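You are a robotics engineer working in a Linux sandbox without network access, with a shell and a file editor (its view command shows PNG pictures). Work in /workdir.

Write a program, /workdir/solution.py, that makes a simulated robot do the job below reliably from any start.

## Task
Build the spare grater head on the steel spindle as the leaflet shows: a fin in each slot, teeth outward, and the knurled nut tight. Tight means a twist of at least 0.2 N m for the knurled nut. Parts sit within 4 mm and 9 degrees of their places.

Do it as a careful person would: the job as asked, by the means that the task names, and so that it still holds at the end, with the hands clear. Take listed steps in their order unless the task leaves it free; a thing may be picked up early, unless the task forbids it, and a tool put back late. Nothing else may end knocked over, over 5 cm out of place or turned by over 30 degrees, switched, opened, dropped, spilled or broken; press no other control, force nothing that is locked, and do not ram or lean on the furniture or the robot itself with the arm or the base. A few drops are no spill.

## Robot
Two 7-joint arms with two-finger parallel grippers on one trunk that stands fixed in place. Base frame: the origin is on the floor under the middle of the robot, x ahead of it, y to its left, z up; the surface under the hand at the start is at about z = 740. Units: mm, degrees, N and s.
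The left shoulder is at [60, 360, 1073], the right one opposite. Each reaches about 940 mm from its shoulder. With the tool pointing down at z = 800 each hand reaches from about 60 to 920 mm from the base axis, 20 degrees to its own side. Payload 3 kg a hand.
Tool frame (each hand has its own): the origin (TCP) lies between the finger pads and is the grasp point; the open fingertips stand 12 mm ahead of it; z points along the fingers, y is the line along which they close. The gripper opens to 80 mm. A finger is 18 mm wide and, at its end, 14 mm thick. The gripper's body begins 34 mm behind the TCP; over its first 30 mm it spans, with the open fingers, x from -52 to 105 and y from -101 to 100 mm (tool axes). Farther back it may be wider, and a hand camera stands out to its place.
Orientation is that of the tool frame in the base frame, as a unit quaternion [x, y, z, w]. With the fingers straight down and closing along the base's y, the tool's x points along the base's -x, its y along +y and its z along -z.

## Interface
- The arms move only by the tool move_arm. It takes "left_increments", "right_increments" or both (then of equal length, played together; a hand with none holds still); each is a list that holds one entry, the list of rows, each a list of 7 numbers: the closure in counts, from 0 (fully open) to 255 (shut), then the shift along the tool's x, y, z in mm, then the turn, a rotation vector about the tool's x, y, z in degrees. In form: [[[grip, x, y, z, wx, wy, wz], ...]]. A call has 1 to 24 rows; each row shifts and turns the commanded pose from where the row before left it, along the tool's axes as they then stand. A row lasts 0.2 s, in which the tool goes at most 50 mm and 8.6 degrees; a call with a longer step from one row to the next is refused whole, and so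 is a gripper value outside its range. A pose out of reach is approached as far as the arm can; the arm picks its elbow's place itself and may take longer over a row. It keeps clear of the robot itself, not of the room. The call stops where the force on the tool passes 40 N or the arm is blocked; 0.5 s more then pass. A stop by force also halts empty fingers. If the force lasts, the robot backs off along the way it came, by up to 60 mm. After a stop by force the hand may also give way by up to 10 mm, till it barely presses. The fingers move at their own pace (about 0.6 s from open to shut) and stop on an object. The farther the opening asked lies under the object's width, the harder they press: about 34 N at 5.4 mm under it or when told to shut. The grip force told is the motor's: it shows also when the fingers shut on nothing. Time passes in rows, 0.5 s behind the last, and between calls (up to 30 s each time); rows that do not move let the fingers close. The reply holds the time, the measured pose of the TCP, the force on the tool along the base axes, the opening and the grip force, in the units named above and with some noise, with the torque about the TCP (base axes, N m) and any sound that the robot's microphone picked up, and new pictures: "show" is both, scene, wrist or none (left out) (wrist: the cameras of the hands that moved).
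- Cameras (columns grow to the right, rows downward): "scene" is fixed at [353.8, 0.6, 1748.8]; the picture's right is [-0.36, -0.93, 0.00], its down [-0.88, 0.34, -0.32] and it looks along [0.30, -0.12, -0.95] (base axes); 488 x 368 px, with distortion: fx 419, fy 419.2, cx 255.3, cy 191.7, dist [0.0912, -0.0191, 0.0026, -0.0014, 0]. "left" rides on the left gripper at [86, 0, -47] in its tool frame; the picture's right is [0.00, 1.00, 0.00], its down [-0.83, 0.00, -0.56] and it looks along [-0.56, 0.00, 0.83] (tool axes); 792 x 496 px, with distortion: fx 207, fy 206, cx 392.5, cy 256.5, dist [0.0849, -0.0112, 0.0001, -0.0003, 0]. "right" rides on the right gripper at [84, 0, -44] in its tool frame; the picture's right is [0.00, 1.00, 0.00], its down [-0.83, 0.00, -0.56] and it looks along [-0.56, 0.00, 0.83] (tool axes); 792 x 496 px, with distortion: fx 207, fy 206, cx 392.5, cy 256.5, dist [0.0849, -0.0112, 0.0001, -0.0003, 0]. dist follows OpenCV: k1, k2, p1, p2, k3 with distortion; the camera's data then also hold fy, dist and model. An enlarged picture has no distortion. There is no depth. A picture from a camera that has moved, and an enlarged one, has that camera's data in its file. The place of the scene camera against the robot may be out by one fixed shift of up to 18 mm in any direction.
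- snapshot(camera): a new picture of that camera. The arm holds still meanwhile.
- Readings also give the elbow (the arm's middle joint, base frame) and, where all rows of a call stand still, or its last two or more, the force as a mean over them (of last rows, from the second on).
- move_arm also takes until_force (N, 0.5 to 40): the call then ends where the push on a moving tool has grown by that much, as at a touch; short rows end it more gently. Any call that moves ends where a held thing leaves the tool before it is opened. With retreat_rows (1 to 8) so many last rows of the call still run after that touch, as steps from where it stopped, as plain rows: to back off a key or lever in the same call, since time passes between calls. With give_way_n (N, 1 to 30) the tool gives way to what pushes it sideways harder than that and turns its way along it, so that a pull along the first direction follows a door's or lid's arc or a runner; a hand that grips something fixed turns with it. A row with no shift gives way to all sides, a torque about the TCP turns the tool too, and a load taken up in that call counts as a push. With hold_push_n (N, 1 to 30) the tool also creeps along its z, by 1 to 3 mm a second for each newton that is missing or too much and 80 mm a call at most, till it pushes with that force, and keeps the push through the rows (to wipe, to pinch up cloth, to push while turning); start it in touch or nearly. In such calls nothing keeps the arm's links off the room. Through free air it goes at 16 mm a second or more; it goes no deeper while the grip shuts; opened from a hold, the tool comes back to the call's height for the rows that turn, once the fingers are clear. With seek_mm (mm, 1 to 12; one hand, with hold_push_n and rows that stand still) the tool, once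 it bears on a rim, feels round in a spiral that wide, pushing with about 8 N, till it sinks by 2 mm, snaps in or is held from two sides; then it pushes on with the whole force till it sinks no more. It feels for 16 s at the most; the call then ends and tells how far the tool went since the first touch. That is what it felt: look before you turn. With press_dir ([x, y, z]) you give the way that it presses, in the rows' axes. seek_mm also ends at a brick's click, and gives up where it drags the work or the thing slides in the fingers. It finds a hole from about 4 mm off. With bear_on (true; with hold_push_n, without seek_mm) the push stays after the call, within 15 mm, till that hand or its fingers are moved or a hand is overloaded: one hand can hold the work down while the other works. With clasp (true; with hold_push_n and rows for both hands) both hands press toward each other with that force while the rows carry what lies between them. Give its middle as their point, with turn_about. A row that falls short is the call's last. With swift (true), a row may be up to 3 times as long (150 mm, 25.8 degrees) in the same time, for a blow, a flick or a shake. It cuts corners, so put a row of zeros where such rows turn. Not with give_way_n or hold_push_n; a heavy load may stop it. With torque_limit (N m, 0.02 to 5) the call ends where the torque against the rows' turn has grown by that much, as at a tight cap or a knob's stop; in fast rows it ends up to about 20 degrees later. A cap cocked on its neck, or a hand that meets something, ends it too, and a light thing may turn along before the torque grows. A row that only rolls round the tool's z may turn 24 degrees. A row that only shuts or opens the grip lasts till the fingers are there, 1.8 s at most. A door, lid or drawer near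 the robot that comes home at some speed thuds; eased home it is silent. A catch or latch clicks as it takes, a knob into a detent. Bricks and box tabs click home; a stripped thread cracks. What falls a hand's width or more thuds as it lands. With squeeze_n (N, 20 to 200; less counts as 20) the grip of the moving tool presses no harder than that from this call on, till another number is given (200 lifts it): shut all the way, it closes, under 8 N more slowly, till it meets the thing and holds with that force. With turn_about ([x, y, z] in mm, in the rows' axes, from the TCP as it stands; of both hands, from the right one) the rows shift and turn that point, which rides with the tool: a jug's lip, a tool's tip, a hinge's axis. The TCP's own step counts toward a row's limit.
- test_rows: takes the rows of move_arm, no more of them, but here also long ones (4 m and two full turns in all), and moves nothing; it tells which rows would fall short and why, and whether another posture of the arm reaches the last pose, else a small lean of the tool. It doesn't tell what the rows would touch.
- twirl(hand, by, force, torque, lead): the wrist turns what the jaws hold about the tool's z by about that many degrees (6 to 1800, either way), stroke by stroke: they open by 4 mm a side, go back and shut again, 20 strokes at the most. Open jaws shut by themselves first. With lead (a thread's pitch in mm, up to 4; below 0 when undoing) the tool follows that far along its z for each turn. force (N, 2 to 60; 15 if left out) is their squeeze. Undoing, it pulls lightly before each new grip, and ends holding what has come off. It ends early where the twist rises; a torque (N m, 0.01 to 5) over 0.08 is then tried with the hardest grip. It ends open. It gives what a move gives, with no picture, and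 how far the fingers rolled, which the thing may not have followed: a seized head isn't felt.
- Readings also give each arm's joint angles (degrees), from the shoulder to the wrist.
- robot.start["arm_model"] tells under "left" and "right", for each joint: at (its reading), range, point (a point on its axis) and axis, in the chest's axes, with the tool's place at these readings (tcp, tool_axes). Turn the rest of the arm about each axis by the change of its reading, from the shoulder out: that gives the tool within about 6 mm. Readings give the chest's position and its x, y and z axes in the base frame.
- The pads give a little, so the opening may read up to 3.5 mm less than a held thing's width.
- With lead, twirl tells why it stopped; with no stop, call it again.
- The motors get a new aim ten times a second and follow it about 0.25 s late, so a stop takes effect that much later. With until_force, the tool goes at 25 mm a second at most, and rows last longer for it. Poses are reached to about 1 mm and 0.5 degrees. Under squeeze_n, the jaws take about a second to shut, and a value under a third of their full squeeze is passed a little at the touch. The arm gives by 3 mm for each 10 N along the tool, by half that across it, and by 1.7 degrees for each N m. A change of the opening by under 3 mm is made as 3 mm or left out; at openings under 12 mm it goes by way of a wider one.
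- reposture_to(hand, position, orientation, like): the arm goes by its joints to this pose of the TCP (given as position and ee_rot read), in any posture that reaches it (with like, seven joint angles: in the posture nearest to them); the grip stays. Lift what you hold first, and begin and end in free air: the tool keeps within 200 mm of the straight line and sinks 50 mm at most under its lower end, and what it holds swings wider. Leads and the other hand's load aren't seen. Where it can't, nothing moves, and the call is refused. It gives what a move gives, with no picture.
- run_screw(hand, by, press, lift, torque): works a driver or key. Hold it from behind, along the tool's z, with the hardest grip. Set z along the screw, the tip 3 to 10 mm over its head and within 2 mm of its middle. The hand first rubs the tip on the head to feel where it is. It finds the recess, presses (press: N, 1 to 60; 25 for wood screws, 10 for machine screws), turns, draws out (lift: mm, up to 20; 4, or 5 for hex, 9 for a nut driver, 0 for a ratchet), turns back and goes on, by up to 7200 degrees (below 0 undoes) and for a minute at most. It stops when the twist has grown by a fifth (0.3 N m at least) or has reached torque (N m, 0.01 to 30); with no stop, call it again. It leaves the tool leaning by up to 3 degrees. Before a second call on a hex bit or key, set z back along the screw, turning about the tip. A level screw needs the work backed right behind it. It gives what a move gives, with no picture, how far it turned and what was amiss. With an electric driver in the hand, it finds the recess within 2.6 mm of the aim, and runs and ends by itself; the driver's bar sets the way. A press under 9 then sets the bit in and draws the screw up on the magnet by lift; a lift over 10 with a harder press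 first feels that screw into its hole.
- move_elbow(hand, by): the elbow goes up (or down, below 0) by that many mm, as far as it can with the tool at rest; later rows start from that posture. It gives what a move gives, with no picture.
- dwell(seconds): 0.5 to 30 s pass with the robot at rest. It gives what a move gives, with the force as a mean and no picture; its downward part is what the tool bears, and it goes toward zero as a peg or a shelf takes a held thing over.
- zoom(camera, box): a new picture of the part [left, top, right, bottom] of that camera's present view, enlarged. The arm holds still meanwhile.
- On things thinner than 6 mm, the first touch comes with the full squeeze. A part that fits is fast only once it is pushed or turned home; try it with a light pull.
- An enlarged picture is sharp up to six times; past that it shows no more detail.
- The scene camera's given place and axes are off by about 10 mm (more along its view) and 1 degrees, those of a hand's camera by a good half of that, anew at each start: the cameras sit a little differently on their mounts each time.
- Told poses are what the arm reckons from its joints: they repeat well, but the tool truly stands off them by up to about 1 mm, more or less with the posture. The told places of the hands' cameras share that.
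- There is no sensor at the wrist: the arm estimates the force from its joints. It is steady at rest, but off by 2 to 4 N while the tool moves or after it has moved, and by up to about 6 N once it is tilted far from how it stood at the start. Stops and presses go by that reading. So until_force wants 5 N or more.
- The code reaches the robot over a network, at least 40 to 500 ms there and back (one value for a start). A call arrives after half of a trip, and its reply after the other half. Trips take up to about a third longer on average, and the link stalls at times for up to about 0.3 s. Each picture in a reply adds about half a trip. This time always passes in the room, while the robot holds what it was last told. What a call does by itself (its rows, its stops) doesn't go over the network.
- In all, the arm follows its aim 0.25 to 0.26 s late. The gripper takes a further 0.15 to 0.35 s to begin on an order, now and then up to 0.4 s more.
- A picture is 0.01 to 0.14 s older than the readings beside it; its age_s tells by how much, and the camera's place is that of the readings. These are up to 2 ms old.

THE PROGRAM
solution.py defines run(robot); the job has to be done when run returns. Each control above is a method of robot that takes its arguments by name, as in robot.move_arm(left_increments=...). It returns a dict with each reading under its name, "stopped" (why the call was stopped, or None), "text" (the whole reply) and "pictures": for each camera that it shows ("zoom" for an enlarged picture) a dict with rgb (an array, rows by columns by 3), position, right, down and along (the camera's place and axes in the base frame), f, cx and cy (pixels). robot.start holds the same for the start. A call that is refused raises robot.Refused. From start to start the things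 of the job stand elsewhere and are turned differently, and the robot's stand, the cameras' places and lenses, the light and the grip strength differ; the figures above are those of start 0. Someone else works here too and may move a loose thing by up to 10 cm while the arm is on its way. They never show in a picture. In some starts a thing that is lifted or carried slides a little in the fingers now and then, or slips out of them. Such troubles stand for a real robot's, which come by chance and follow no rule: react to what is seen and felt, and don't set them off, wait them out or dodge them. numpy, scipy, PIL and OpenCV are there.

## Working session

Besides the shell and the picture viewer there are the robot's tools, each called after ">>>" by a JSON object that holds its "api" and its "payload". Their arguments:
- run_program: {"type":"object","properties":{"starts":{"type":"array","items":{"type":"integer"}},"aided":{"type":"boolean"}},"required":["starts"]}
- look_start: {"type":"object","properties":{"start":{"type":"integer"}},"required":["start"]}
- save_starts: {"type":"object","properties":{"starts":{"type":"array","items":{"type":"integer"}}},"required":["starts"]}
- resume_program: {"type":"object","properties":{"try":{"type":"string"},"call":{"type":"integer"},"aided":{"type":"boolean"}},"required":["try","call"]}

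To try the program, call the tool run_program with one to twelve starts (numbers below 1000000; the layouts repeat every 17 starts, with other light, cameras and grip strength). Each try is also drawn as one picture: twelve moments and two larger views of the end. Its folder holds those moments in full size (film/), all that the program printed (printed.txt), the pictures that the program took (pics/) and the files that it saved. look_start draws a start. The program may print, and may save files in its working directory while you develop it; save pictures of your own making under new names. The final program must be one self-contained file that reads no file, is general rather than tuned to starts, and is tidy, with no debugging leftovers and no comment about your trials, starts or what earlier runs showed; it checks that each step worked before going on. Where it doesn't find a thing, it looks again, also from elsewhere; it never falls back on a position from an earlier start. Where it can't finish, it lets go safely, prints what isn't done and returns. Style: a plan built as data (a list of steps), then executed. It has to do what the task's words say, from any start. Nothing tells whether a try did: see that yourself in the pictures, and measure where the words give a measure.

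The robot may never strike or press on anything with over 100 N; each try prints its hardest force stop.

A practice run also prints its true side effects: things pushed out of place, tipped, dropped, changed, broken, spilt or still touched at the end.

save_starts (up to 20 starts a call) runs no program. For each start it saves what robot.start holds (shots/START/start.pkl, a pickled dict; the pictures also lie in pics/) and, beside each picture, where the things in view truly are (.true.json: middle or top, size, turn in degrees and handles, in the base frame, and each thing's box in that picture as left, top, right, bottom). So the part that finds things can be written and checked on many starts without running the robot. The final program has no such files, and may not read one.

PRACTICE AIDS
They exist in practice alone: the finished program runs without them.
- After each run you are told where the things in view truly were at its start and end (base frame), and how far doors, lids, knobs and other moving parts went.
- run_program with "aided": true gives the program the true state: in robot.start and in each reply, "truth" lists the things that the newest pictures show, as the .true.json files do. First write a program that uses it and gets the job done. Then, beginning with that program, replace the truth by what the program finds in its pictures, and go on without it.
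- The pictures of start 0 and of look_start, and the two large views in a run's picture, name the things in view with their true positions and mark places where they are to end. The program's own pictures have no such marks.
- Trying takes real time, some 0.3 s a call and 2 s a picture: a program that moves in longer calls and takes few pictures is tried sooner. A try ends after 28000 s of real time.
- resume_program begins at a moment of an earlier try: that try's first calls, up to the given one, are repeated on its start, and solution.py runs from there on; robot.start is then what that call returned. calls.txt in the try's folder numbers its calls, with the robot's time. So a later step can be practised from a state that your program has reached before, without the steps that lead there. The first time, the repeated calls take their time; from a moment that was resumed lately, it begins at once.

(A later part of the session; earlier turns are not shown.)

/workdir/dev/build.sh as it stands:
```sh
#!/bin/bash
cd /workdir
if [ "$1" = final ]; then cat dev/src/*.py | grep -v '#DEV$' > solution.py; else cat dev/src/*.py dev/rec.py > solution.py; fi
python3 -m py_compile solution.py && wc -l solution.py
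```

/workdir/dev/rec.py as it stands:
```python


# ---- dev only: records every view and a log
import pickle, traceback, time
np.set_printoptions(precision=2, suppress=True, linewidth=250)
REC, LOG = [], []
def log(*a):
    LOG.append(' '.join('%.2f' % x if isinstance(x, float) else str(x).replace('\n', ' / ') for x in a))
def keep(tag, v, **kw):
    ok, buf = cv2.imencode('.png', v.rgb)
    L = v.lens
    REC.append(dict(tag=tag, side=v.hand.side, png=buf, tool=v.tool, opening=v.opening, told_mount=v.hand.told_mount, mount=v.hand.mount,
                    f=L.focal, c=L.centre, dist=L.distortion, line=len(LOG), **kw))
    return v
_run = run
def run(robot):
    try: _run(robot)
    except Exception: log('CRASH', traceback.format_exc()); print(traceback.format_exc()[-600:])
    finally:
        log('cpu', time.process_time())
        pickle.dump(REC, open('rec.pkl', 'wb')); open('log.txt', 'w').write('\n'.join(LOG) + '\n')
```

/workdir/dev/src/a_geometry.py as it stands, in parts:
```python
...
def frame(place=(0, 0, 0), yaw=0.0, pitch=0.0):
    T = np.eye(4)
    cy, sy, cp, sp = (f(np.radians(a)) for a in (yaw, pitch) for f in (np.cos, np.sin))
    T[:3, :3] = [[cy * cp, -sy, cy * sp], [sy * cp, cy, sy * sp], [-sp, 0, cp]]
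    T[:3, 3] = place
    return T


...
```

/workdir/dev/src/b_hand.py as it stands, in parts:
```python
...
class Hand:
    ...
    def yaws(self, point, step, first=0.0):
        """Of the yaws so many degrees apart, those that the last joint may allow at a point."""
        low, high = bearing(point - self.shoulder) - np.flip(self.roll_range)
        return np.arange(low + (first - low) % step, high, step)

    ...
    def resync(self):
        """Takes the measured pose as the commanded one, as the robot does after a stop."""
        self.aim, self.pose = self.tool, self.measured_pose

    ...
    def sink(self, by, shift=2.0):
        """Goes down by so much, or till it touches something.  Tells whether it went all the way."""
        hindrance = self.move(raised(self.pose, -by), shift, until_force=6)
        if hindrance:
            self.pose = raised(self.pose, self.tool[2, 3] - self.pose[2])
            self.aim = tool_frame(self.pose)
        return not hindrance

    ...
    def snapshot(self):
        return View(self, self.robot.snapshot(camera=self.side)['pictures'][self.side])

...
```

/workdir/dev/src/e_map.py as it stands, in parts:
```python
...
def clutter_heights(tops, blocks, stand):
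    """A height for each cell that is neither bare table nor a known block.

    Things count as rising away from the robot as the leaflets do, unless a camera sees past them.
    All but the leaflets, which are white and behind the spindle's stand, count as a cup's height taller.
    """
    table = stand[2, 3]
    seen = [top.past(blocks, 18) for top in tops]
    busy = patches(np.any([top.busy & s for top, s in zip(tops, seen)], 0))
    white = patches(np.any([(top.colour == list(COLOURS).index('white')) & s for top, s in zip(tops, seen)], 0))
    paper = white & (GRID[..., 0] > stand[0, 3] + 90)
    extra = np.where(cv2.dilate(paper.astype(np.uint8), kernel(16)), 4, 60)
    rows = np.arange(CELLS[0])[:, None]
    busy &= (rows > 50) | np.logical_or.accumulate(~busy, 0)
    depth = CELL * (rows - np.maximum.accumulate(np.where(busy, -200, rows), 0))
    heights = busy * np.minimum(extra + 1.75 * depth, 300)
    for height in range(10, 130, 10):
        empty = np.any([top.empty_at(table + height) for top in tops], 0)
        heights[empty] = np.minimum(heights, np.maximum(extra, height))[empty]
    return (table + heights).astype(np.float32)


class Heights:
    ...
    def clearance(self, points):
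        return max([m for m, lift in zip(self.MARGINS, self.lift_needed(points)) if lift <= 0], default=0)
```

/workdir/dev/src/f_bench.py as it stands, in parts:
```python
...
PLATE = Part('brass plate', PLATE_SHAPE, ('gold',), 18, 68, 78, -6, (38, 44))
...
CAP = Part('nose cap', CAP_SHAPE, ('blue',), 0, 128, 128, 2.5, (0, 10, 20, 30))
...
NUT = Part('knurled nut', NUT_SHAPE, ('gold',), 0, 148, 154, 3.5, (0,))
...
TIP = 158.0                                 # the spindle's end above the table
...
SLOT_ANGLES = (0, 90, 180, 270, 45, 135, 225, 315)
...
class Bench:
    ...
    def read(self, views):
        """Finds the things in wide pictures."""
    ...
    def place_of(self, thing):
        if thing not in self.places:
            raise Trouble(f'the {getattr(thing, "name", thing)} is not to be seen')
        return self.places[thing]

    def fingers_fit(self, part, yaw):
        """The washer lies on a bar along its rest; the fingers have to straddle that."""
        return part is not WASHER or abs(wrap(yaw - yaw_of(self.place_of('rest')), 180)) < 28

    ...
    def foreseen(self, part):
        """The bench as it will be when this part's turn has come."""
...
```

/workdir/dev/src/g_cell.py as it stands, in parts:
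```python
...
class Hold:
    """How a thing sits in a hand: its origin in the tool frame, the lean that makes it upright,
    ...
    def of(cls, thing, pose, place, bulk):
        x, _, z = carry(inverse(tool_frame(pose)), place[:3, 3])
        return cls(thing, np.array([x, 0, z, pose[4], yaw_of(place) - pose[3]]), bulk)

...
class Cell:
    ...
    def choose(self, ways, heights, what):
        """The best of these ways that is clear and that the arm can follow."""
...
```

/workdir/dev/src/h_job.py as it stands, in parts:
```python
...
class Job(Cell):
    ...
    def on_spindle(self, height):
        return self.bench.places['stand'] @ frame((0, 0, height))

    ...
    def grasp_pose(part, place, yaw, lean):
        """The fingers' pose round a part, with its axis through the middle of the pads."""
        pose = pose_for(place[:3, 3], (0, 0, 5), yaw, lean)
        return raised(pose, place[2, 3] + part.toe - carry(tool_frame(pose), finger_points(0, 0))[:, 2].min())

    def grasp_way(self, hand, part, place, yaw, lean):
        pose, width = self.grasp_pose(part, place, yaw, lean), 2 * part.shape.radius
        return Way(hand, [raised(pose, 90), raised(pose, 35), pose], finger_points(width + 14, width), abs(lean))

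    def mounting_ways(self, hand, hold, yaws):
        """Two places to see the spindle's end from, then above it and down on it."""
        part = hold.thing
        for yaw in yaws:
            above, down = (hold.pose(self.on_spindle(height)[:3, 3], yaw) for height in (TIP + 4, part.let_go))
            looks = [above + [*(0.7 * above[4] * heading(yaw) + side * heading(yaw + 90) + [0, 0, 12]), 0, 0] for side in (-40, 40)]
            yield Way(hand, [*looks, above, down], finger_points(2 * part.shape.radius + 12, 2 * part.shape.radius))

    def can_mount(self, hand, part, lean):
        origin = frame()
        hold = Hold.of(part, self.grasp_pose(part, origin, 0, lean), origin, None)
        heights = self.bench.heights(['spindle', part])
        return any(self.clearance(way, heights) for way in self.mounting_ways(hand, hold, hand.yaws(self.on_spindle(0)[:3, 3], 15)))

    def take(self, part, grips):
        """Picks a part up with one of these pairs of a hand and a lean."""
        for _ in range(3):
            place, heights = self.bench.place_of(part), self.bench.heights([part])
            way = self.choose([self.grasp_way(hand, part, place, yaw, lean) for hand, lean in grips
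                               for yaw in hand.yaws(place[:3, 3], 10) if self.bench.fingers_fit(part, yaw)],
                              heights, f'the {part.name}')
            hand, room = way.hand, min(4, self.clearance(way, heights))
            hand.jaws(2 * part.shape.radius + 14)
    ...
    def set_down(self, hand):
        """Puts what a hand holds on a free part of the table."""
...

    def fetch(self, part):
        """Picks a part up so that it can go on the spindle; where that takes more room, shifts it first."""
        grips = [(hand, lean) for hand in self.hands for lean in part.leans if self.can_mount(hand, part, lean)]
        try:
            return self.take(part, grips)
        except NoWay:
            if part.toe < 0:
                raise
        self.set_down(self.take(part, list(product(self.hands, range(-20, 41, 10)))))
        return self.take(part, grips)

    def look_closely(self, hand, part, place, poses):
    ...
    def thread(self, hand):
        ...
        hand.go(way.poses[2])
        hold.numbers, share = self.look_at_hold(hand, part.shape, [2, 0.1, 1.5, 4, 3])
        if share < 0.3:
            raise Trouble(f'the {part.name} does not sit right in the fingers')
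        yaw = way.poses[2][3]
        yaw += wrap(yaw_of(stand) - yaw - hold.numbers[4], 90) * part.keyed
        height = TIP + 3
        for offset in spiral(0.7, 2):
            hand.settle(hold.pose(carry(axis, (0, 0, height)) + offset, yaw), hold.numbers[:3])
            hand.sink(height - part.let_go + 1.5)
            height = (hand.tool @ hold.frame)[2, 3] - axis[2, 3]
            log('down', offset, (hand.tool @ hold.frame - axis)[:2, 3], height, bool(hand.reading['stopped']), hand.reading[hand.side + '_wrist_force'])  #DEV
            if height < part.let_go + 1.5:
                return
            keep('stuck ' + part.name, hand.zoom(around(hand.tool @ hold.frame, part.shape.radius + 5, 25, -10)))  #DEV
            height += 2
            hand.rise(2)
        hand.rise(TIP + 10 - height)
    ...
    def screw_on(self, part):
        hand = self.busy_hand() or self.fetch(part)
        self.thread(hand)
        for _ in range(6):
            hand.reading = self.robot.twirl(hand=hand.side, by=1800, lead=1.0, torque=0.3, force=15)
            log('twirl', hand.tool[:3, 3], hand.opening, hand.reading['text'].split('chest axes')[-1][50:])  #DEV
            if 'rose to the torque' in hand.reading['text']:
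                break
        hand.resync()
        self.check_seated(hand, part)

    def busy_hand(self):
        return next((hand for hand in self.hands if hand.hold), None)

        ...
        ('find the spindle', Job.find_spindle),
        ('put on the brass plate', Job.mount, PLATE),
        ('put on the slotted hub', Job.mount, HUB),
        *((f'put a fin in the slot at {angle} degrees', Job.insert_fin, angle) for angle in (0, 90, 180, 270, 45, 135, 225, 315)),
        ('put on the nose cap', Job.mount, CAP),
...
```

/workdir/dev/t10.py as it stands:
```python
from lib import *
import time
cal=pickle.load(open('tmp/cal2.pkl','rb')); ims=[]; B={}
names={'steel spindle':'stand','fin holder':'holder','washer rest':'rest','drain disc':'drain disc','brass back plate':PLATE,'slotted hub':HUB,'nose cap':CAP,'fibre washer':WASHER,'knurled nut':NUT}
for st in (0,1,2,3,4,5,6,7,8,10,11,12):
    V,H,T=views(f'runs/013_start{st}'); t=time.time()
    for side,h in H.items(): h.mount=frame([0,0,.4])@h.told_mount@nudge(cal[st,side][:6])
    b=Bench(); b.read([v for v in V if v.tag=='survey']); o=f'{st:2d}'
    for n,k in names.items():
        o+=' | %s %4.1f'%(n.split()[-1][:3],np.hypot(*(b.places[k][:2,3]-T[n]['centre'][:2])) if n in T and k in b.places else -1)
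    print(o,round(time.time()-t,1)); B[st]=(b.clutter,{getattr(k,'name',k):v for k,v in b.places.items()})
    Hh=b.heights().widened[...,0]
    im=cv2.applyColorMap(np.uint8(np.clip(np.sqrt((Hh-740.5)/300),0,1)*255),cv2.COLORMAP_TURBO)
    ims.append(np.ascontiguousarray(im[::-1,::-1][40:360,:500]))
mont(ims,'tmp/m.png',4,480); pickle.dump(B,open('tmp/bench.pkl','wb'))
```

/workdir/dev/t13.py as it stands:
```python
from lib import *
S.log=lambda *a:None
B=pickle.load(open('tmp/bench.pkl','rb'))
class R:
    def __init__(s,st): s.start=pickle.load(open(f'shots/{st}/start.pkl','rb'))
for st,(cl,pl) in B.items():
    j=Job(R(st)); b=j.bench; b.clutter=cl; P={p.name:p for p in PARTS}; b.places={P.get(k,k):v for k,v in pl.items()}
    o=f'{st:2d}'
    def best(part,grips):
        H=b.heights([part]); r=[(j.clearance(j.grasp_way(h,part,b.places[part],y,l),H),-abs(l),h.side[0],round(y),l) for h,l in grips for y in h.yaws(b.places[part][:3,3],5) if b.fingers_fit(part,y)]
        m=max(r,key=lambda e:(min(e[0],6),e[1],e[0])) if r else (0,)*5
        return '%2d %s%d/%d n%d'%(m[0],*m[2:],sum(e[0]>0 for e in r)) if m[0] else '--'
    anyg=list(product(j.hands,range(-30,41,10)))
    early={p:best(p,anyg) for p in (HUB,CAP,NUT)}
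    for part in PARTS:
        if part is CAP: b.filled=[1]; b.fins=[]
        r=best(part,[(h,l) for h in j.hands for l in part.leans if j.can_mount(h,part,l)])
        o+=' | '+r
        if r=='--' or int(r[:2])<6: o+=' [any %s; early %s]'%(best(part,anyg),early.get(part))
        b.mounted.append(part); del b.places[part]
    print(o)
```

View /workdir/tmp/m.png

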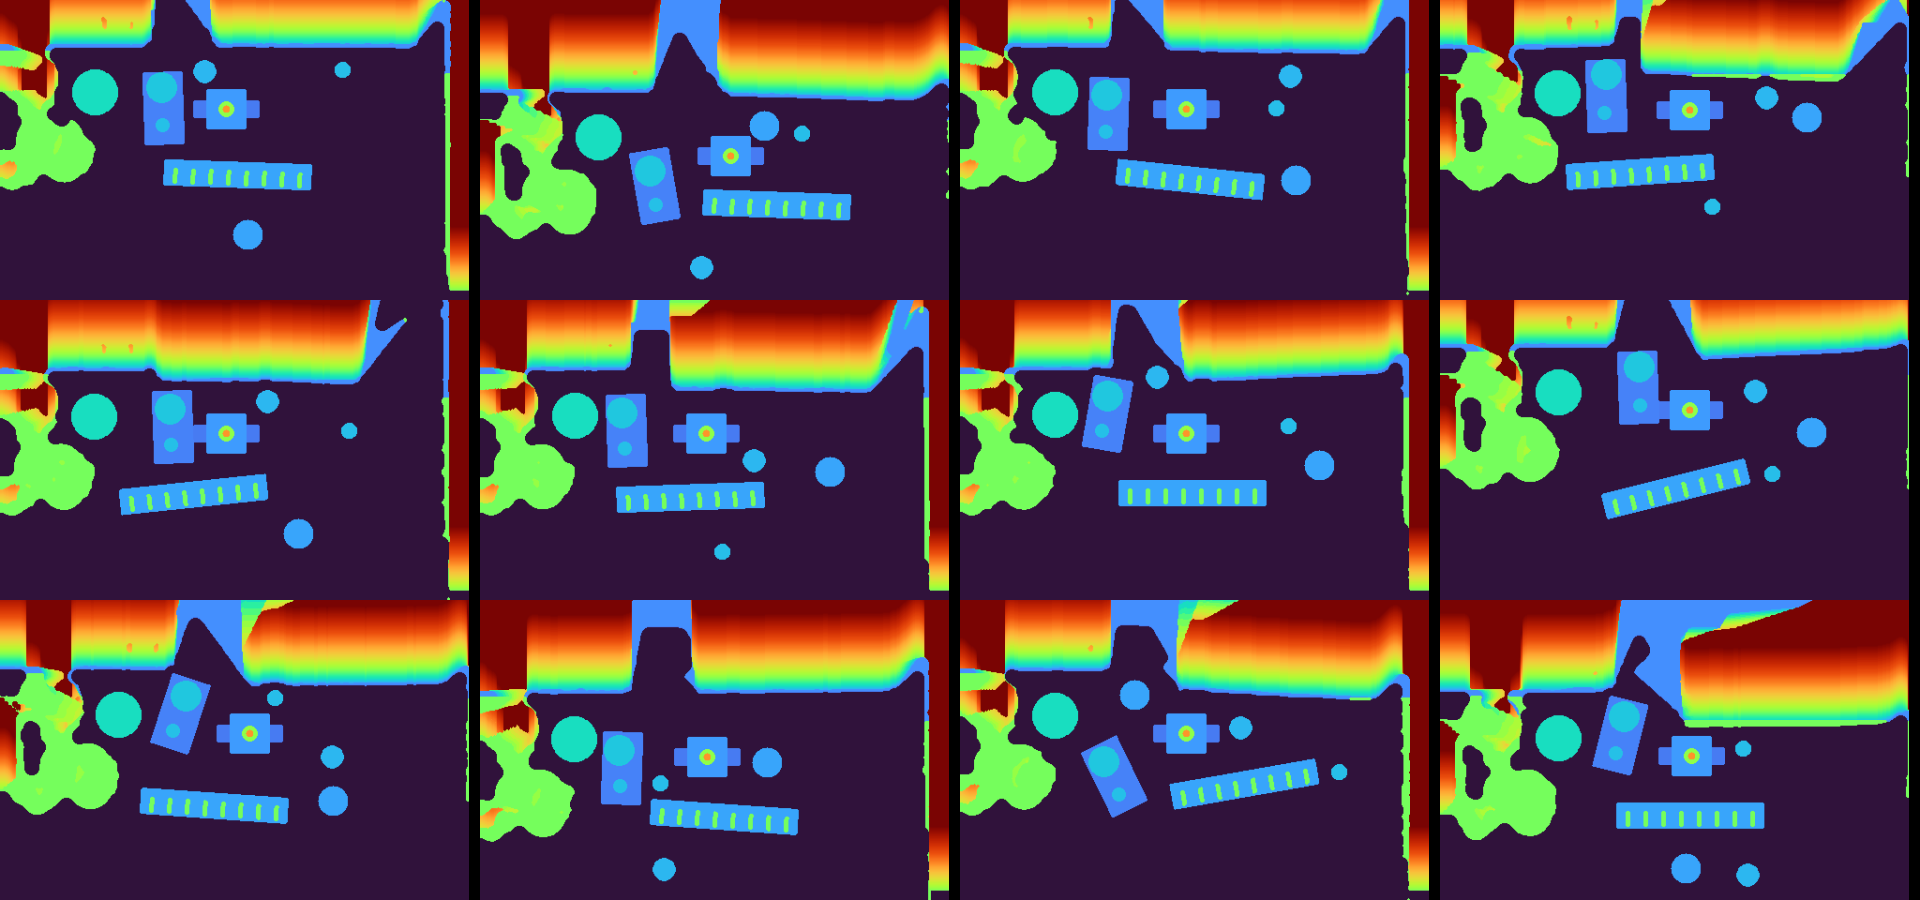

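```bash
cd /workdir; export OMP_NUM_THREADS=1; python3 - <<'E'
p='dev/src/e_map.py'; s=open(p).read()
s=s.replace("stand[0, 3] + 90)","stand[0, 3] + 40)")
open(p,'w').write(s)
p='dev/src/h_job.py'; s=open(p).read()
s=s.replace('''    def can_mount(self, hand, part, lean):
        origin = frame()
        hold = Hold.of(part, self.grasp_pose(part, origin, 0, lean), origin, None)
        heights = self.bench.heights(['spindle', part])
        return any(self.clearance(way, heights) for way in self.mounting_ways(hand, hold, hand.yaws(self.on_spindle(0)[:3, 3], 15)))

    def take(self, part, grips):
        """Picks a part up with one of these pairs of a hand and a lean."""
        for _ in range(3):
            place, heights = self.bench.place_of(part), self.bench.heights([part])
            way = self.choose([self.grasp_way(hand, part, place, yaw, lean) for hand, lean in grips
                               for yaw in hand.yaws(place[:3, 3], 10) if self.bench.fingers_fit(part, yaw)],
                              heights, f'the {part.name}')
''','''    def mounting_grips(self, part):
        """The pairs of a hand and a lean with which a part can go on the spindle."""
        heights, grips = self.bench.heights(['spindle', part]), []
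        for hand, lean in product(self.hands, part.leans):
            hold = Hold.of(part, self.grasp_pose(part, frame(), 0, lean), frame(), None)
            ways = self.mounting_ways(hand, hold, hand.yaws(self.on_spindle(0)[:3, 3], 15))
            if any(self.clearance(way, heights) for way in ways):
                grips.append((hand, lean))
        return grips

    def grasp_ways(self, part, grips):
        place = self.bench.place_of(part)
        return [self.grasp_way(hand, part, place, yaw, lean) for hand, lean in grips
                for yaw in hand.yaws(place[:3, 3], 5) if self.bench.fingers_fit(part, yaw)]

    def take(self, part, grips):
        """Picks a part up with one of these pairs of a hand and a lean."""
        for _ in range(3):
            place, heights = self.bench.place_of(part), self.bench.heights([part])
            way = self.choose(self.grasp_ways(part, grips), heights, f'the {part.name}')
''')
s=s.replace('''    def fetch(self, part):
        """Picks a part up so that it can go on the spindle; where that takes more room, shifts it first."""
        grips = [(hand, lean) for hand in self.hands for lean in part.leans if self.can_mount(hand, part, lean)]
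        try:
            return self.take(part, grips)
        except NoWay:
            if part.toe < 0:
                raise
        self.set_down(self.take(part, list(product(self.hands, range(-20, 41, 10)))))
        return self.take(part, grips)
''','''    def shift(self, part):
        self.set_down(self.busy_hand() or self.take(part, list(product(self.hands, range(-30, 41, 10)))))

    def make_room(self, part):
        """Shifts a part to a free place if the growing head would keep the hands from it."""
        heights = self.bench.foreseen(part).heights([part])
        if self.busy_hand() or max(self.clearance(way, heights) for way in self.grasp_ways(part, self.mounting_grips(part))) < 6:
            self.shift(part)

    def fetch(self, part):
        """Picks a part up so that it can go on the spindle; where that takes more room, shifts it first."""
        grips = self.mounting_grips(part)
        try:
            return self.take(part, grips)
        except NoWay:
            if part.toe < 0:
                raise
        self.shift(part)
        return self.take(part, grips)
''')
s=s.replace('''        ('put on the brass plate', Job.mount, PLATE),''','''        ('make room round the knurled nut', Job.make_room, NUT),
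        ('make room round the nose cap', Job.make_room, CAP),
        ('put on the brass plate', Job.mount, PLATE),''')
s=s.replace("for angle in (0, 90, 180, 270, 45, 135, 225, 315)),","for angle in SLOT_ANGLES),")
s=s.replace("yaw), hold.numbers[:3])\n            hand.sink(height","yaw), hold.numbers[:3], 1.5 * (height > TIP))\n            hand.sink(height")
s=s.replace('''            if 'rose to the torque' in hand.reading['text']:
                break
''','''            if 'rose to the torque' in hand.reading['text'] or 'too hard' in hand.reading['text']:
                break
''')
s=s.replace('''            hand.resync()
            if hand.hold and hand.opening < 0.6:''','''            hand.resync()
            log('recover', hand.side, hand.pose, hand.opening, hand.hold is not None)  #DEV
            keep('recover', hand.snapshot())  #DEV
            if hand.hold and hand.opening < 0.6:''')
open(p,'w').write(s)
p='dev/t13.py'; s=open(p).read()
s=s.replace("[(h,l) for h in j.hands for l in part.leans if j.can_mount(h,part,l)]","j.mounting_grips(part)")
open(p,'w').write(s)
p='dev/rec.py'; s=open(p).read()
s=s.replace("line=len(LOG), **kw))","line=len(LOG), truth=TRUTH[0], **kw))").replace("REC, LOG = [], []","REC, LOG, TRUTH = [], [], [None]")
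s=s.replace('''    try: _run(robot)
''','''    try: _run(Spy(robot))
''').replace("_run = run\n",'''class Spy:
    def __init__(s, r): s.r = r; s.n = 0
    def __getattr__(s, k):
        a = getattr(s.r, k)
        if k in ('start', 'Refused'): return a
        def f(**kw):
            o = a(**kw); s.n += 1
            if k in ('zoom', 'snapshot'): TRUTH[0] = o.get('truth')
            tail = o.get('text', '').split('chest axes')[-1][50:]
            odd = {q: o[q] for q in o if 'sound' in q and o[q]}
            if k == 'move_arm' and ((o.get('stopped') and 'until_force' not in kw) or odd): log('!! call', s.n, o.get('stopped'), odd, tail[:300])
            return o
        return f
_run = run
''')
open(p,'w').write(s)
E
python3 dev/t10.py >/dev/null; python3 dev/t13.py; dev/build.sh
```

```text
 0 | 16 r160/38 n63 | 10 r-25/38 n112 | -- [any --; early  4 l-10/-20 n2] | 16 r-25/0 n70 | 10 r-20/0 n11
 1 | 16 r-35/38 n169 | -- [any 10 r-10/0 n33; early 10 r-20/0 n52] | 10 r-65/0 n501 | 16 r-15/0 n209 | 10 r-45/0 n31
 2 | 16 r210/38 n37 | 10 r-110/38 n53 | 10 r-25/0 n51 | 16 r-25/0 n129 | 10 r-100/0 n63
 3 |  6 l155/38 n9 | 10 r-115/38 n42 | 10 r-20/0 n40 | 16 r155/10 n93 | 10 r-85/0 n63
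 4 | 16 r135/38 n51 | 10 r-95/38 n112 | 10 r-15/0 n10 |  6 r-25/0 n35 | 10 r-105/0 n63
 5 | 16 l-130/38 n37 | 10 r-110/38 n121 | 10 r10/0 n110 | 16 r-25/0 n160 | 10 r-75/0 n127
 6 | 16 r210/38 n49 | 10 r-115/38 n107 | 10 l165/10 n13 | 16 l-35/0 n124 | 10 r-100/0 n63
 7 | 16 r155/38 n37 | 10 r-115/38 n118 | 10 r-40/0 n85 |  6 r155/44 n4 | 10 r-100/0 n63
 8 | 16 r135/38 n58 | 10 r-105/38 n97 | 10 r-100/0 n252 | 16 r-45/0 n172 |  6 r5/0 n2
10 | 16 r215/38 n67 | 10 r-95/38 n47 | 10 r-60/0 n499 | 16 r-25/0 n101 |  6 r-45/0 n35
11 | 16 r-40/38 n135 | 10 l135/38 n20 | 10 r-45/0 n34 | 16 r0/0 n200 | 10 r-110/0 n63
12 | 16 r135/38 n67 | 10 r125/38 n55 | 10 r-85/0 n250 | 16 r-40/0 n188 | -- [any  4 r40/-20 n2; early  6 r-25/0 n28]
1335 solution.py
```

>>> {"api": "run_program", "payload": {"starts": [0,9,13], "aided": true}}

```text
start 0: the program ran to its end; ended at 842 s after 661 calls; force stops 0; side effects: gh fin5 is still touched; picture: runs/017_start0/film.png
truly, at the start (base frame, mm): brass back plate middle [775.0, 92.0, 760.0], turned 1.0 degrees; slotted hub middle [469.0, -91.0, 747.0], turned -175.0 degrees; toothed fin middle [596.0, 67.0, 772.0], turned 178.0 degrees; toothed fin middle [595.0, 29.0, 772.0], turned 178.0 degrees; toothed fin middle [593.0, -9.0, 772.0], turned 178.0 degrees; toothed fin middle [591.0, -47.0, 772.0], turned 178.0 degrees; toothed fin middle [590.0, -85.0, 772.0], turned 178.0 degrees; toothed fin middle [588.0, -123.0, 772.0], turned 178.0 degrees; toothed fin middle [587.0, -161.0, 772.0], turned 178.0 degrees; toothed fin middle [585.0, -199.0, 772.0], turned 178.0 degrees; nose cap middle [817.0, 2.0, 749.0], turned -125.0 degrees; fibre washer middle [700.0, 91.0, 759.0], turned 1.0 degrees; knurled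 nut middle [821.0, -291.0, 750.0], turned -31.0 degrees; steel spindle middle [735.0, -45.0, 825.0], turned -90.0 degrees; fin holder middle [597.0, -66.0, 747.0], turned -92.0 degrees; perforated sleeve middle [645.0, 285.0, 769.0], turned 0.0 degrees
truly, at the end (base frame, mm): brass back plate middle [735.0, -45.0, 810.0], turned -33.0 degrees; slotted hub middle [735.0, -45.0, 819.0], turned 180.0 degrees; toothed fin middle [733.0, -20.0, 844.0], turned 90.0 degrees; toothed fin middle [594.0, 29.0, 772.0], turned 177.0 degrees; toothed fin middle [593.0, -9.0, 772.0], turned 177.0 degrees; toothed fin middle [591.0, -47.0, 772.0], turned 177.0 degrees; toothed fin middle [589.0, -85.0, 772.0], turned 177.0 degrees; toothed fin middle [736.0, -66.0, 854.0], turned -90.0 degrees; toothed fin middle [712.0, -43.0, 844.0], turned 180.0 degrees; toothed fin middle [760.0, -47.0, 844.0], turned 0.0 degrees; nose cap middle [421.0, 90.0, 749.0], turned -147.0 degrees; fibre washer middle [700.0, 91.0, 759.0], turned 1.0 degrees; knurled nut middle [821.0, -291.0, 750.0], turned -31.0 degrees; steel spindle middle [735.0, -45.0, 825.0], turned -90.0 degrees; fin holder middle [597.0, -66.0, 747.0], turned -93.0 degrees; washer rest middle [740.0, 91.0, 749.0], turned -89.0 degrees
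Could not put on the slotted hub: the right arm was held up (stopped in row 1 (right hand): the held thing left the tool; the commanded pose is now the measured one).
Could not put a fin in the slot at 270 degrees: the fin does not go into its slot.
Could not put a fin in the slot at 270 degrees: the fin does not go into its slot.
Could not put a fin in the slot at 270 degrees: the fin does not go into its slot.
Not done: put a fin in the slot at 270 degrees; put a fin in the slot at 45 degrees; put a fin in the slot at 135 degrees; put a fin in the slot at 225 degrees; put a fin in the slot at 315 degrees; put on the nose cap; put on the red washer; screw the knurled nut tight; take the hands away

start 9: the program ran to its end; ended at 230 s after 154 calls; force stops 0; side effects: none; picture: runs/017_start9/film.png
truly, at the start (base frame, mm): brass back plate middle [862.0, 104.0, 760.0], turned -11.0 degrees; slotted hub middle [564.0, -212.0, 747.0], turned -70.0 degrees; toothed fin middle [704.0, 15.0, 772.0], turned 167.0 degrees; toothed fin middle [695.0, -22.0, 772.0], turned 167.0 degrees; toothed fin middle [686.0, -59.0, 772.0], turned 167.0 degrees; toothed fin middle [678.0, -96.0, 772.0], turned 167.0 degrees; toothed fin middle [669.0, -133.0, 772.0], turned 167.0 degrees; toothed fin middle [661.0, -170.0, 772.0], turned 167.0 degrees; toothed fin middle [652.0, -207.0, 772.0], turned 167.0 degrees; toothed fin middle [644.0, -244.0, 772.0], turned 167.0 degrees; nose cap middle [850.0, -280.0, 749.0], turned -51.0 degrees; fibre washer middle [788.0, 118.0, 759.0], turned -11.0 degrees; knurled nut middle [840.0, -166.0, 750.0], turned -159.0 degrees; perforated sleeve middle [695.0, 285.0, 769.0], turned 0.0 degrees; steel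 spindle middle [785.0, -45.0, 825.0], turned -90.0 degrees; fin holder middle [680.0, -116.0, 747.0], turned -103.0 degrees
truly, at the end (base frame, mm): brass back plate middle [862.0, 104.0, 760.0], turned -11.0 degrees; slotted hub middle [564.0, -212.0, 747.0], turned -70.0 degrees; toothed fin middle [704.0, 15.0, 772.0], turned 167.0 degrees; toothed fin middle [695.0, -22.0, 772.0], turned 167.0 degrees; toothed fin middle [686.0, -59.0, 772.0], turned 167.0 degrees; toothed fin middle [678.0, -96.0, 772.0], turned 167.0 degrees; toothed fin middle [669.0, -133.0, 772.0], turned 167.0 degrees; toothed fin middle [661.0, -170.0, 772.0], turned 167.0 degrees; toothed fin middle [652.0, -207.0, 772.0], turned 167.0 degrees; toothed fin middle [644.0, -244.0, 772.0], turned 167.0 degrees; nose cap middle [850.0, -280.0, 749.0], turned -51.0 degrees; fibre washer middle [788.0, 118.0, 759.0], turned -11.0 degrees; knurled nut middle [526.0, 30.0, 750.0], turned -143.0 degrees; steel cup middle [655.0, 395.0, 757.0], turned 0.0 degrees; perforated sleeve middle [695.0, 285.0, 769.0], turned 0.0 degrees
Could not put on the brass plate: the brass plate is not where it was.
Could not put on the brass plate: the brass plate is not where it was.
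Could not put on the brass plate: the brass plate is not where it was.
Not done: put on the brass plate; put on the slotted hub; put a fin in the slot at 0 degrees; put a fin in the slot at 90 degrees; put a fin in the slot at 180 degrees; put a fin in the slot at 270 degrees; put a fin in the slot at 45 degrees; put a fin in the slot at 135 degrees; put a fin in the slot at 225 degrees; put a fin in the slot at 315 degrees; put on the nose cap; put on the red washer; screw the knurled nut tight; take the hands away

start 13: the program ran to its end; ended at 225 s after 138 calls; force stops 0; side effects: none; picture: runs/017_start13/film.png
truly, at the start (base frame, mm): brass back plate middle [697.0, 17.0, 760.0], turned 2.0 degrees; slotted hub middle [653.0, -267.0, 747.0], turned 150.0 degrees; toothed fin middle [485.0, -12.0, 772.0], turned 175.0 degrees; toothed fin middle [482.0, -50.0, 772.0], turned 175.0 degrees; toothed fin middle [479.0, -88.0, 772.0], turned 175.0 degrees; toothed fin middle [476.0, -126.0, 772.0], turned 175.0 degrees; toothed fin middle [473.0, -164.0, 772.0], turned 175.0 degrees; toothed fin middle [470.0, -202.0, 772.0], turned 175.0 degrees; toothed fin middle [467.0, -239.0, 772.0], turned 175.0 degrees; toothed fin middle [464.0, -277.0, 772.0], turned 175.0 degrees; nose cap middle [733.0, -142.0, 749.0], turned 122.0 degrees; fibre washer middle [622.0, 15.0, 759.0], turned 2.0 degrees; knurled nut middle [763.0, -61.0, 750.0], turned -20.0 degrees; perforated sleeve middle [545.0, 185.0, 769.0], turned 0.0 degrees; steel cup middle [505.0, 295.0, 757.0], turned 0.0 degrees; drain disc middle [675.0, 140.0, 755.0], turned 0.0 degrees
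truly, at the end (base frame, mm): brass back plate middle [697.0, 17.0, 760.0], turned 2.0 degrees; slotted hub middle [653.0, -267.0, 747.0], turned 150.0 degrees; toothed fin middle [485.0, -12.0, 772.0], turned 175.0 degrees; toothed fin middle [482.0, -50.0, 772.0], turned 175.0 degrees; toothed fin middle [479.0, -88.0, 772.0], turned 175.0 degrees; toothed fin middle [476.0, -126.0, 772.0], turned 175.0 degrees; toothed fin middle [473.0, -164.0, 772.0], turned 175.0 degrees; toothed fin middle [470.0, -202.0, 772.0], turned 175.0 degrees; toothed fin middle [467.0, -239.0, 772.0], turned 175.0 degrees; toothed fin middle [464.0, -277.0, 772.0], turned 175.0 degrees; nose cap middle [733.0, -142.0, 749.0], turned 122.0 degrees; fibre washer middle [622.0, 15.0, 759.0], turned 2.0 degrees; knurled nut middle [763.0, -61.0, 750.0], turned -20.0 degrees; steel spindle middle [635.0, -145.0, 825.0], turned -90.0 degrees; fin holder middle [481.0, -145.0, 747.0], turned -95.0 degrees; washer rest middle [662.0, 16.0, 749.0], turned -88.0 degrees
Could not find the spindle: the left arm was held up (left hand out of reach, approached as far as the arm can).
Could not find the spindle: the left arm was held up (left hand out of reach, approached as far as the arm can).
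Could not find the spindle: the left arm was held up (left hand out of reach, approached as far as the arm can).
Not done: find the spindle; make room round the knurled nut; make room round the nose cap; put on the brass plate; put on the slotted hub; put a fin in the slot at 0 degrees; put a fin in the slot at 90 degrees; put a fin in the slot at 180 degrees; put a fin in the slot at 270 degrees; put a fin in the slot at 45 degrees; put a fin in the slot at 135 degrees; put a fin in the slot at 225 degrees; put a fin in the slot at 315 degrees; put on the nose cap; put on the red washer; screw the knurled nut tight; take the hands away
```

```bash
cd /workdir; grep -v '^   settle\|^at ' runs/017_start0/log.txt | cut -c1-230 | head -120
```

```text
== find the cameras
pads right [ -1.36   0.7  -18.66  -0.15   0.1   -0.27] 1.00
pads left [ -2.95  -0.93 -14.56   0.15   0.11  -0.01] 1.00
== look over the table
survey {'stand': [736.0, -46.0, 740.0, -0.0], 'holder': [598.0, -66.0, 740.0, 178.0], 'rest': [740.0, 90.0, 740.0, 2.0], 'drain disc': [772.0, 236.0, 740.0, -0.0], 'brass plate': [782.0, 96.0, 758.0, -0.0], 'slotted hub': [470.0, 
== find the spindle
stand right [ -0.09   0.29  -0.07   0.14   0.04  -0.03 735.61 -45.49 739.73  -0.05] 0.85 4
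stand left [  0.24   0.58  -0.3    0.33  -0.11   0.05 734.99 -44.48 740.45   0.12] 0.86 4
== make room round the knurled nut
== make room round the nose cap
chose the nose cap left [816.32   2.3  756.17 -10.   -20.  ] clear 6 of 7 strain 0.98
found nose cap [816.74   2.52 741.19] 0.00 0.93
shut 40.00 34.00 [  4.18   0.    16.9  -20.2   10.09]
chose a free place left [418.34  90.96 771.76 -30.   -20.2 ] clear 16 of 20 strain 0.45
== put on the brass plate
chose the brass plate left [779.21  97.3  765.77 155.    38.  ] clear 16 of 66 strain 0.84
elbow -52.94 -43.03
found brass plate [773.46  93.14 758.54] -0.00 0.81
shut 57.20 33.80 [  -2.81    0.      8.17   38.25 -154.97]
  rejected left [732.98 -42.46 826.61 135.    38.25] left hand would fall short: row 2, 3, 4, 5 (row 2: joint 6 at its end (1 is at the shoulder); short by 70.0 mm and 11.0 degrees; another posture of the arm reaches the last pose
chose the spindle left [733.57 -42.01 826.61 120.    38.25] clear 16 of 6 strain 0.86
tip [-0.7   0.59  0.41] 0.66
hold [ 0.69 -0.07  0.04 -0.81 -0.  ] 0.96 57.20
down [ 0.  0. -0.] [ 0.66 -0.86] 74.53 False [-1.6, 0.8, 0.6]
seat brass plate [-0.95  0.65  0.6 ] -34.88 0.89
== put on the slotted hub
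chose the slotted hub right [467.03 -92.8  757.27 195.    38.  ] clear 10 of 111 strain 0.51
found slotted hub [469.2  -90.41 740.32] 4.89 0.92
shut 55.10 34.10 [  -8.27    0.     15.99   38.03 -190.05]
chose the spindle right [731.71 -45.07 839.14 190.17  38.03] clear 16 of 2 strain 0.78
!! call 130 stopped in row 1 (right hand): the held thing left the tool; the commanded pose is now the measured one {} 0.0, 1.0]] / stopped in row 1 (right hand): the held thing left the tool; the commanded pose is now the measure
TROUBLE put on the slotted hub: the right arm was held up (stopped in row 1 (right hand): the held thing left the tool; the commanded pose is now the measured one).
recover right [465.7  -90.7  786.3  195.04  37.88] 0.00 True
recover left [ 470.4   368.7  1098.      0.     -0.34] 68.00 False
survey {'stand': [735.0, -44.5, 740.5, 0.1], 'holder': [596.0, -68.0, 740.5, 178.0], 'rest': [738.0, 92.0, 740.5, 2.0], 'drain disc': [770.0, 238.0, 740.5, -0.0], 'slotted hub': [468.0, -90.0, 740.5, -0.0], 'nose cap': [420.0, 90.
chose the slotted hub right [465.03 -90.8  757.72 195.    38.  ] clear 10 of 112 strain 0.51
found slotted hub [469.05 -89.66 740.5 ] 5.66 0.66
shut 54.70 33.40 [  -7.69    0.     16.2    38.03 -189.28]
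chose the spindle right [731.12 -45.12 838.95 189.4   38.03] clear 16 of 2 strain 0.78
tip [-0.27 -0.22  0.61] 0.75
hold [-0.3  -0.08 -0.33 -0.12  0.03] 0.88 54.70
down [ 0.  0. -0.] [0.87 0.29] 80.01 False [-3.7, -1.6, -1.2]
seat slotted hub [0.03 0.07 0.79] 0.13 0.85
== put a fin in the slot at 0 degrees
chose the slot right [766.52 -44.33 858.24 180.13   0.  ] clear 16 of 4 strain 0.96
chose a fin right [ 576.37 -200.4   785.45   -2.      0.  ] clear 16 of 8 strain 0.64
elbow -50.93 -1.63
elbow 66.15 38.10
fin 7 [596.54 -66.18 741.73] 177.62 0.75 [ 0.01 -0.07  0.07] 0.87
shut 0.70 34.30 [-21.54   0.    41.2   -0.   179.82]
hub 0 [0.77 0.05 0.33] [735.79 -44.36 813.57] 0.60 0.67
hold [-0.53 -0.06 -0.61 -0.11  0.05] 0.83 0.70
down (0, 0) [0.12 0.35 0.7 ] False [-0.8, -0.5, 3.1]
seat fin [0.02 0.22 0.15] 0.67
== put a fin in the slot at 90 degrees
chose the slot left [735.46 -12.86 858.57 -89.4    0.  ] clear 16 of 5 strain 0.95
chose a fin left [587.07  67.33 786.73  -2.38   0.  ] clear 16 of 5 strain 0.73
fin 0 [596.84 -66.16 741.52] 177.79 0.80 [-0.23 -0.01  0.04] 0.85
shut 0.70 34.00 [-21.38   0.    41.35   0.23 179.92]
hub 90 [0.01 1.13 0.17] [734.67 -44.36 813.75] 0.68 0.66
hold [-0.64  0.1  -0.81 -0.12 -0.05] 0.88 0.70
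down (0, 0) [ 0.06 -0.13 -0.19] False [0.1, -0.7, 1.3]
seat fin [-0.07  0.17  0.46] 0.95
== put a fin in the slot at 180 degrees
chose the slot right [703.17 -44.73 858.75   0.68   0.  ] clear 16 of 8 strain 0.88
chose a fin right [ 578.18 -160.51  786.52   -2.21    0.  ] clear 16 of 6 strain 0.66
fin 6 [596.94 -66.3  741.24] 177.61 0.95 [-0.08  0.01  0.12] 0.97
shut 0.70 33.90 [-21.06   0.    41.83   0.   180.03]
hub 180 [ 0.47  0.46 -0.05] [734.2  -44.82 813.69] 0.79 0.54
hold [-0.38 -0.06 -0.47 -0.04  0.04] 0.91 0.70
down (0, 0) [-0.76  0.1   0.28] False [-1.5, 0.2, 1.1]
seat fin [0.02 0.33 0.53] 0.96
== put a fin in the slot at 270 degrees
chose the slot right [734.64 -76.32 858.69  90.79   0.  ] clear 16 of 8 strain 0.90
chose a fin right [ 579.58 -122.62  786.24   -2.39    0.  ] clear 16 of 5 strain 0.68
fin 5 [596.23 -66.32 741.48] 177.48 0.86 [-0.03 -0.02  0.08] 1.00
shut 0.70 34.30 [-21.9    0.    41.34   0.01 180.17]
hub 270 [ 0.38  1.03 -0.52] [735.24 -45.19 813.17] 0.59 0.54
hold [ 1.85 -0.05  1.68  0.46  0.04] 0.96 0.70
down (0, 0) [0.21 0.83 4.46] True [-0.5, 0.5, 1.1]
down (0.9, 0) [0.1  0.54 4.26] True [-2.1, 0.0, 0.3]
down (-0.9, 0) [-0.49  1.34  4.16] True [-1.5, -0.7, 1.2]
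down (0, 0.6) [0.21 1.13 4.36] True [-0.4, -0.1, 0.6]
down (0, -0.6) [ 0.2  -0.07  4.36] True [-1.7, 0.8, 0.8]
down (1.8, 0) [ 0.99 -0.22  3.98] True [-0.5, 1.4, -0.2]
down (-1.8, 0) [ 0.08 -0.03 13.12] True [-1.1, -0.2, 1.9]
down (0.9, 0.6) [ 0.69  1.03 12.82] True [-0.5, -0.8, -1.0]
down (-0.9, -0.6) [-1.5  -0.25 12.96] True [-0.2, 0.4, 1.5]
down (0.9, -0.6) [ 1.91 -0.48  2.99] True [-1.2, -0.7, 0.0]
down (-0.9, 0.6) [-0.83  1.35 12.93] True [-1.5, 0.3, 1.2]
TROUBLE put a fin in the slot at 270 degrees: the fin does not go into its slot.
recover right [735.1  -76.8  871.4   90.32  -0.08] 0.70 True
recover left [ 470.2   371.2  1100.2     0.34    0.12] 7.90 False
hub 270 [0.28 0.07 0.37] [735.31 -45.47 813.54] 0.18 0.50
hold [ 0.04 -0.02 -0.05  0.06  0.01] 0.95 0.70
down (0, 0) [-0.03 -0.27 12.06] True [0.1, 0.5, -0.8]
down (0.9, 0) [0.84 1.12 2.52] False [-2.4, -1.1, 3.7]
down (-0.9, 0) [-0.98  0.43 12.59] True [-1.6, -0.2, 0.5]
down (0, 0.6) [0.52 0.92 2.79] True [-0.9, -0.1, -0.1]
down (0, -0.6) [0.62 0.22 2.59] True [-0.8, 0.4, 1.0]
down (1.8, 0) [1.92 0.12 2.59] True [-0.6, -0.6, 0.5]
down (-1.8, 0) [-1.54 -0.03 12.52] True [-0.6, -1.1, -0.3]
down (0.9, 0.6) [1.18 1.26 2.56] True [-0.8, -0.7, 0.6]
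down (-0.9, -0.6) [-0.35 -0.29 12.36] True [-2.4, -0.6, -0.5]
down (0.9, -0.6) [1.55 0.   2.56] True [-0.2, 0.7, 0.6]
down (-0.9, 0.6) [-0.04  1.88 12.62] True [-0.9, -0.7, 0.7]
TROUBLE put a fin in the slot at 270 degrees: the fin does not go into its slot.
recover right [736.5  -76.5  871.4   90.     0.24] 0.70 True
recover left [ 470.2   371.2  1100.2     0.34    0.12] 7.90 False
hub 270 [-0.41  0.2  -0.06] [735.51 -45.06 813.48] -0.20 0.61
hold [-0.21 -0.02 -0.3   0.    0.01] 0.90 0.70
down (0, 0) [ 0.25  1.26 12.24] True [-1.4, 0.2, -0.3]
down (0.9, 0) [1.7  0.74 2.45] True [-1.1, -0.6, -0.4]
down (-0.9, 0) [-0.63  0.5  12.38] True [-0.7, -0.8, 0.7]
down (0, 0.6) [-0.91  1.26 12.27] True [-1.1, -0.5, -0.3]
down (0, -0.6) [ 0.01 -0.3  12.01] True [-2.7, -1.0, 0.9]
down (1.8, 0) [2.41 0.21 2.51] True [-0.7, 0.0, 1.7]
down (-1.8, 0) [-1.49  0.9  12.41] True [-2.2, -0.1, 0.1]
down (0.9, 0.6) [ 1.42  1.11 11.25] True [0.0, 0.7, 0.7]
down (-0.9, -0.6) [-0.59  0.   12.21] True [-1.0, -0.2, 1.4]
```

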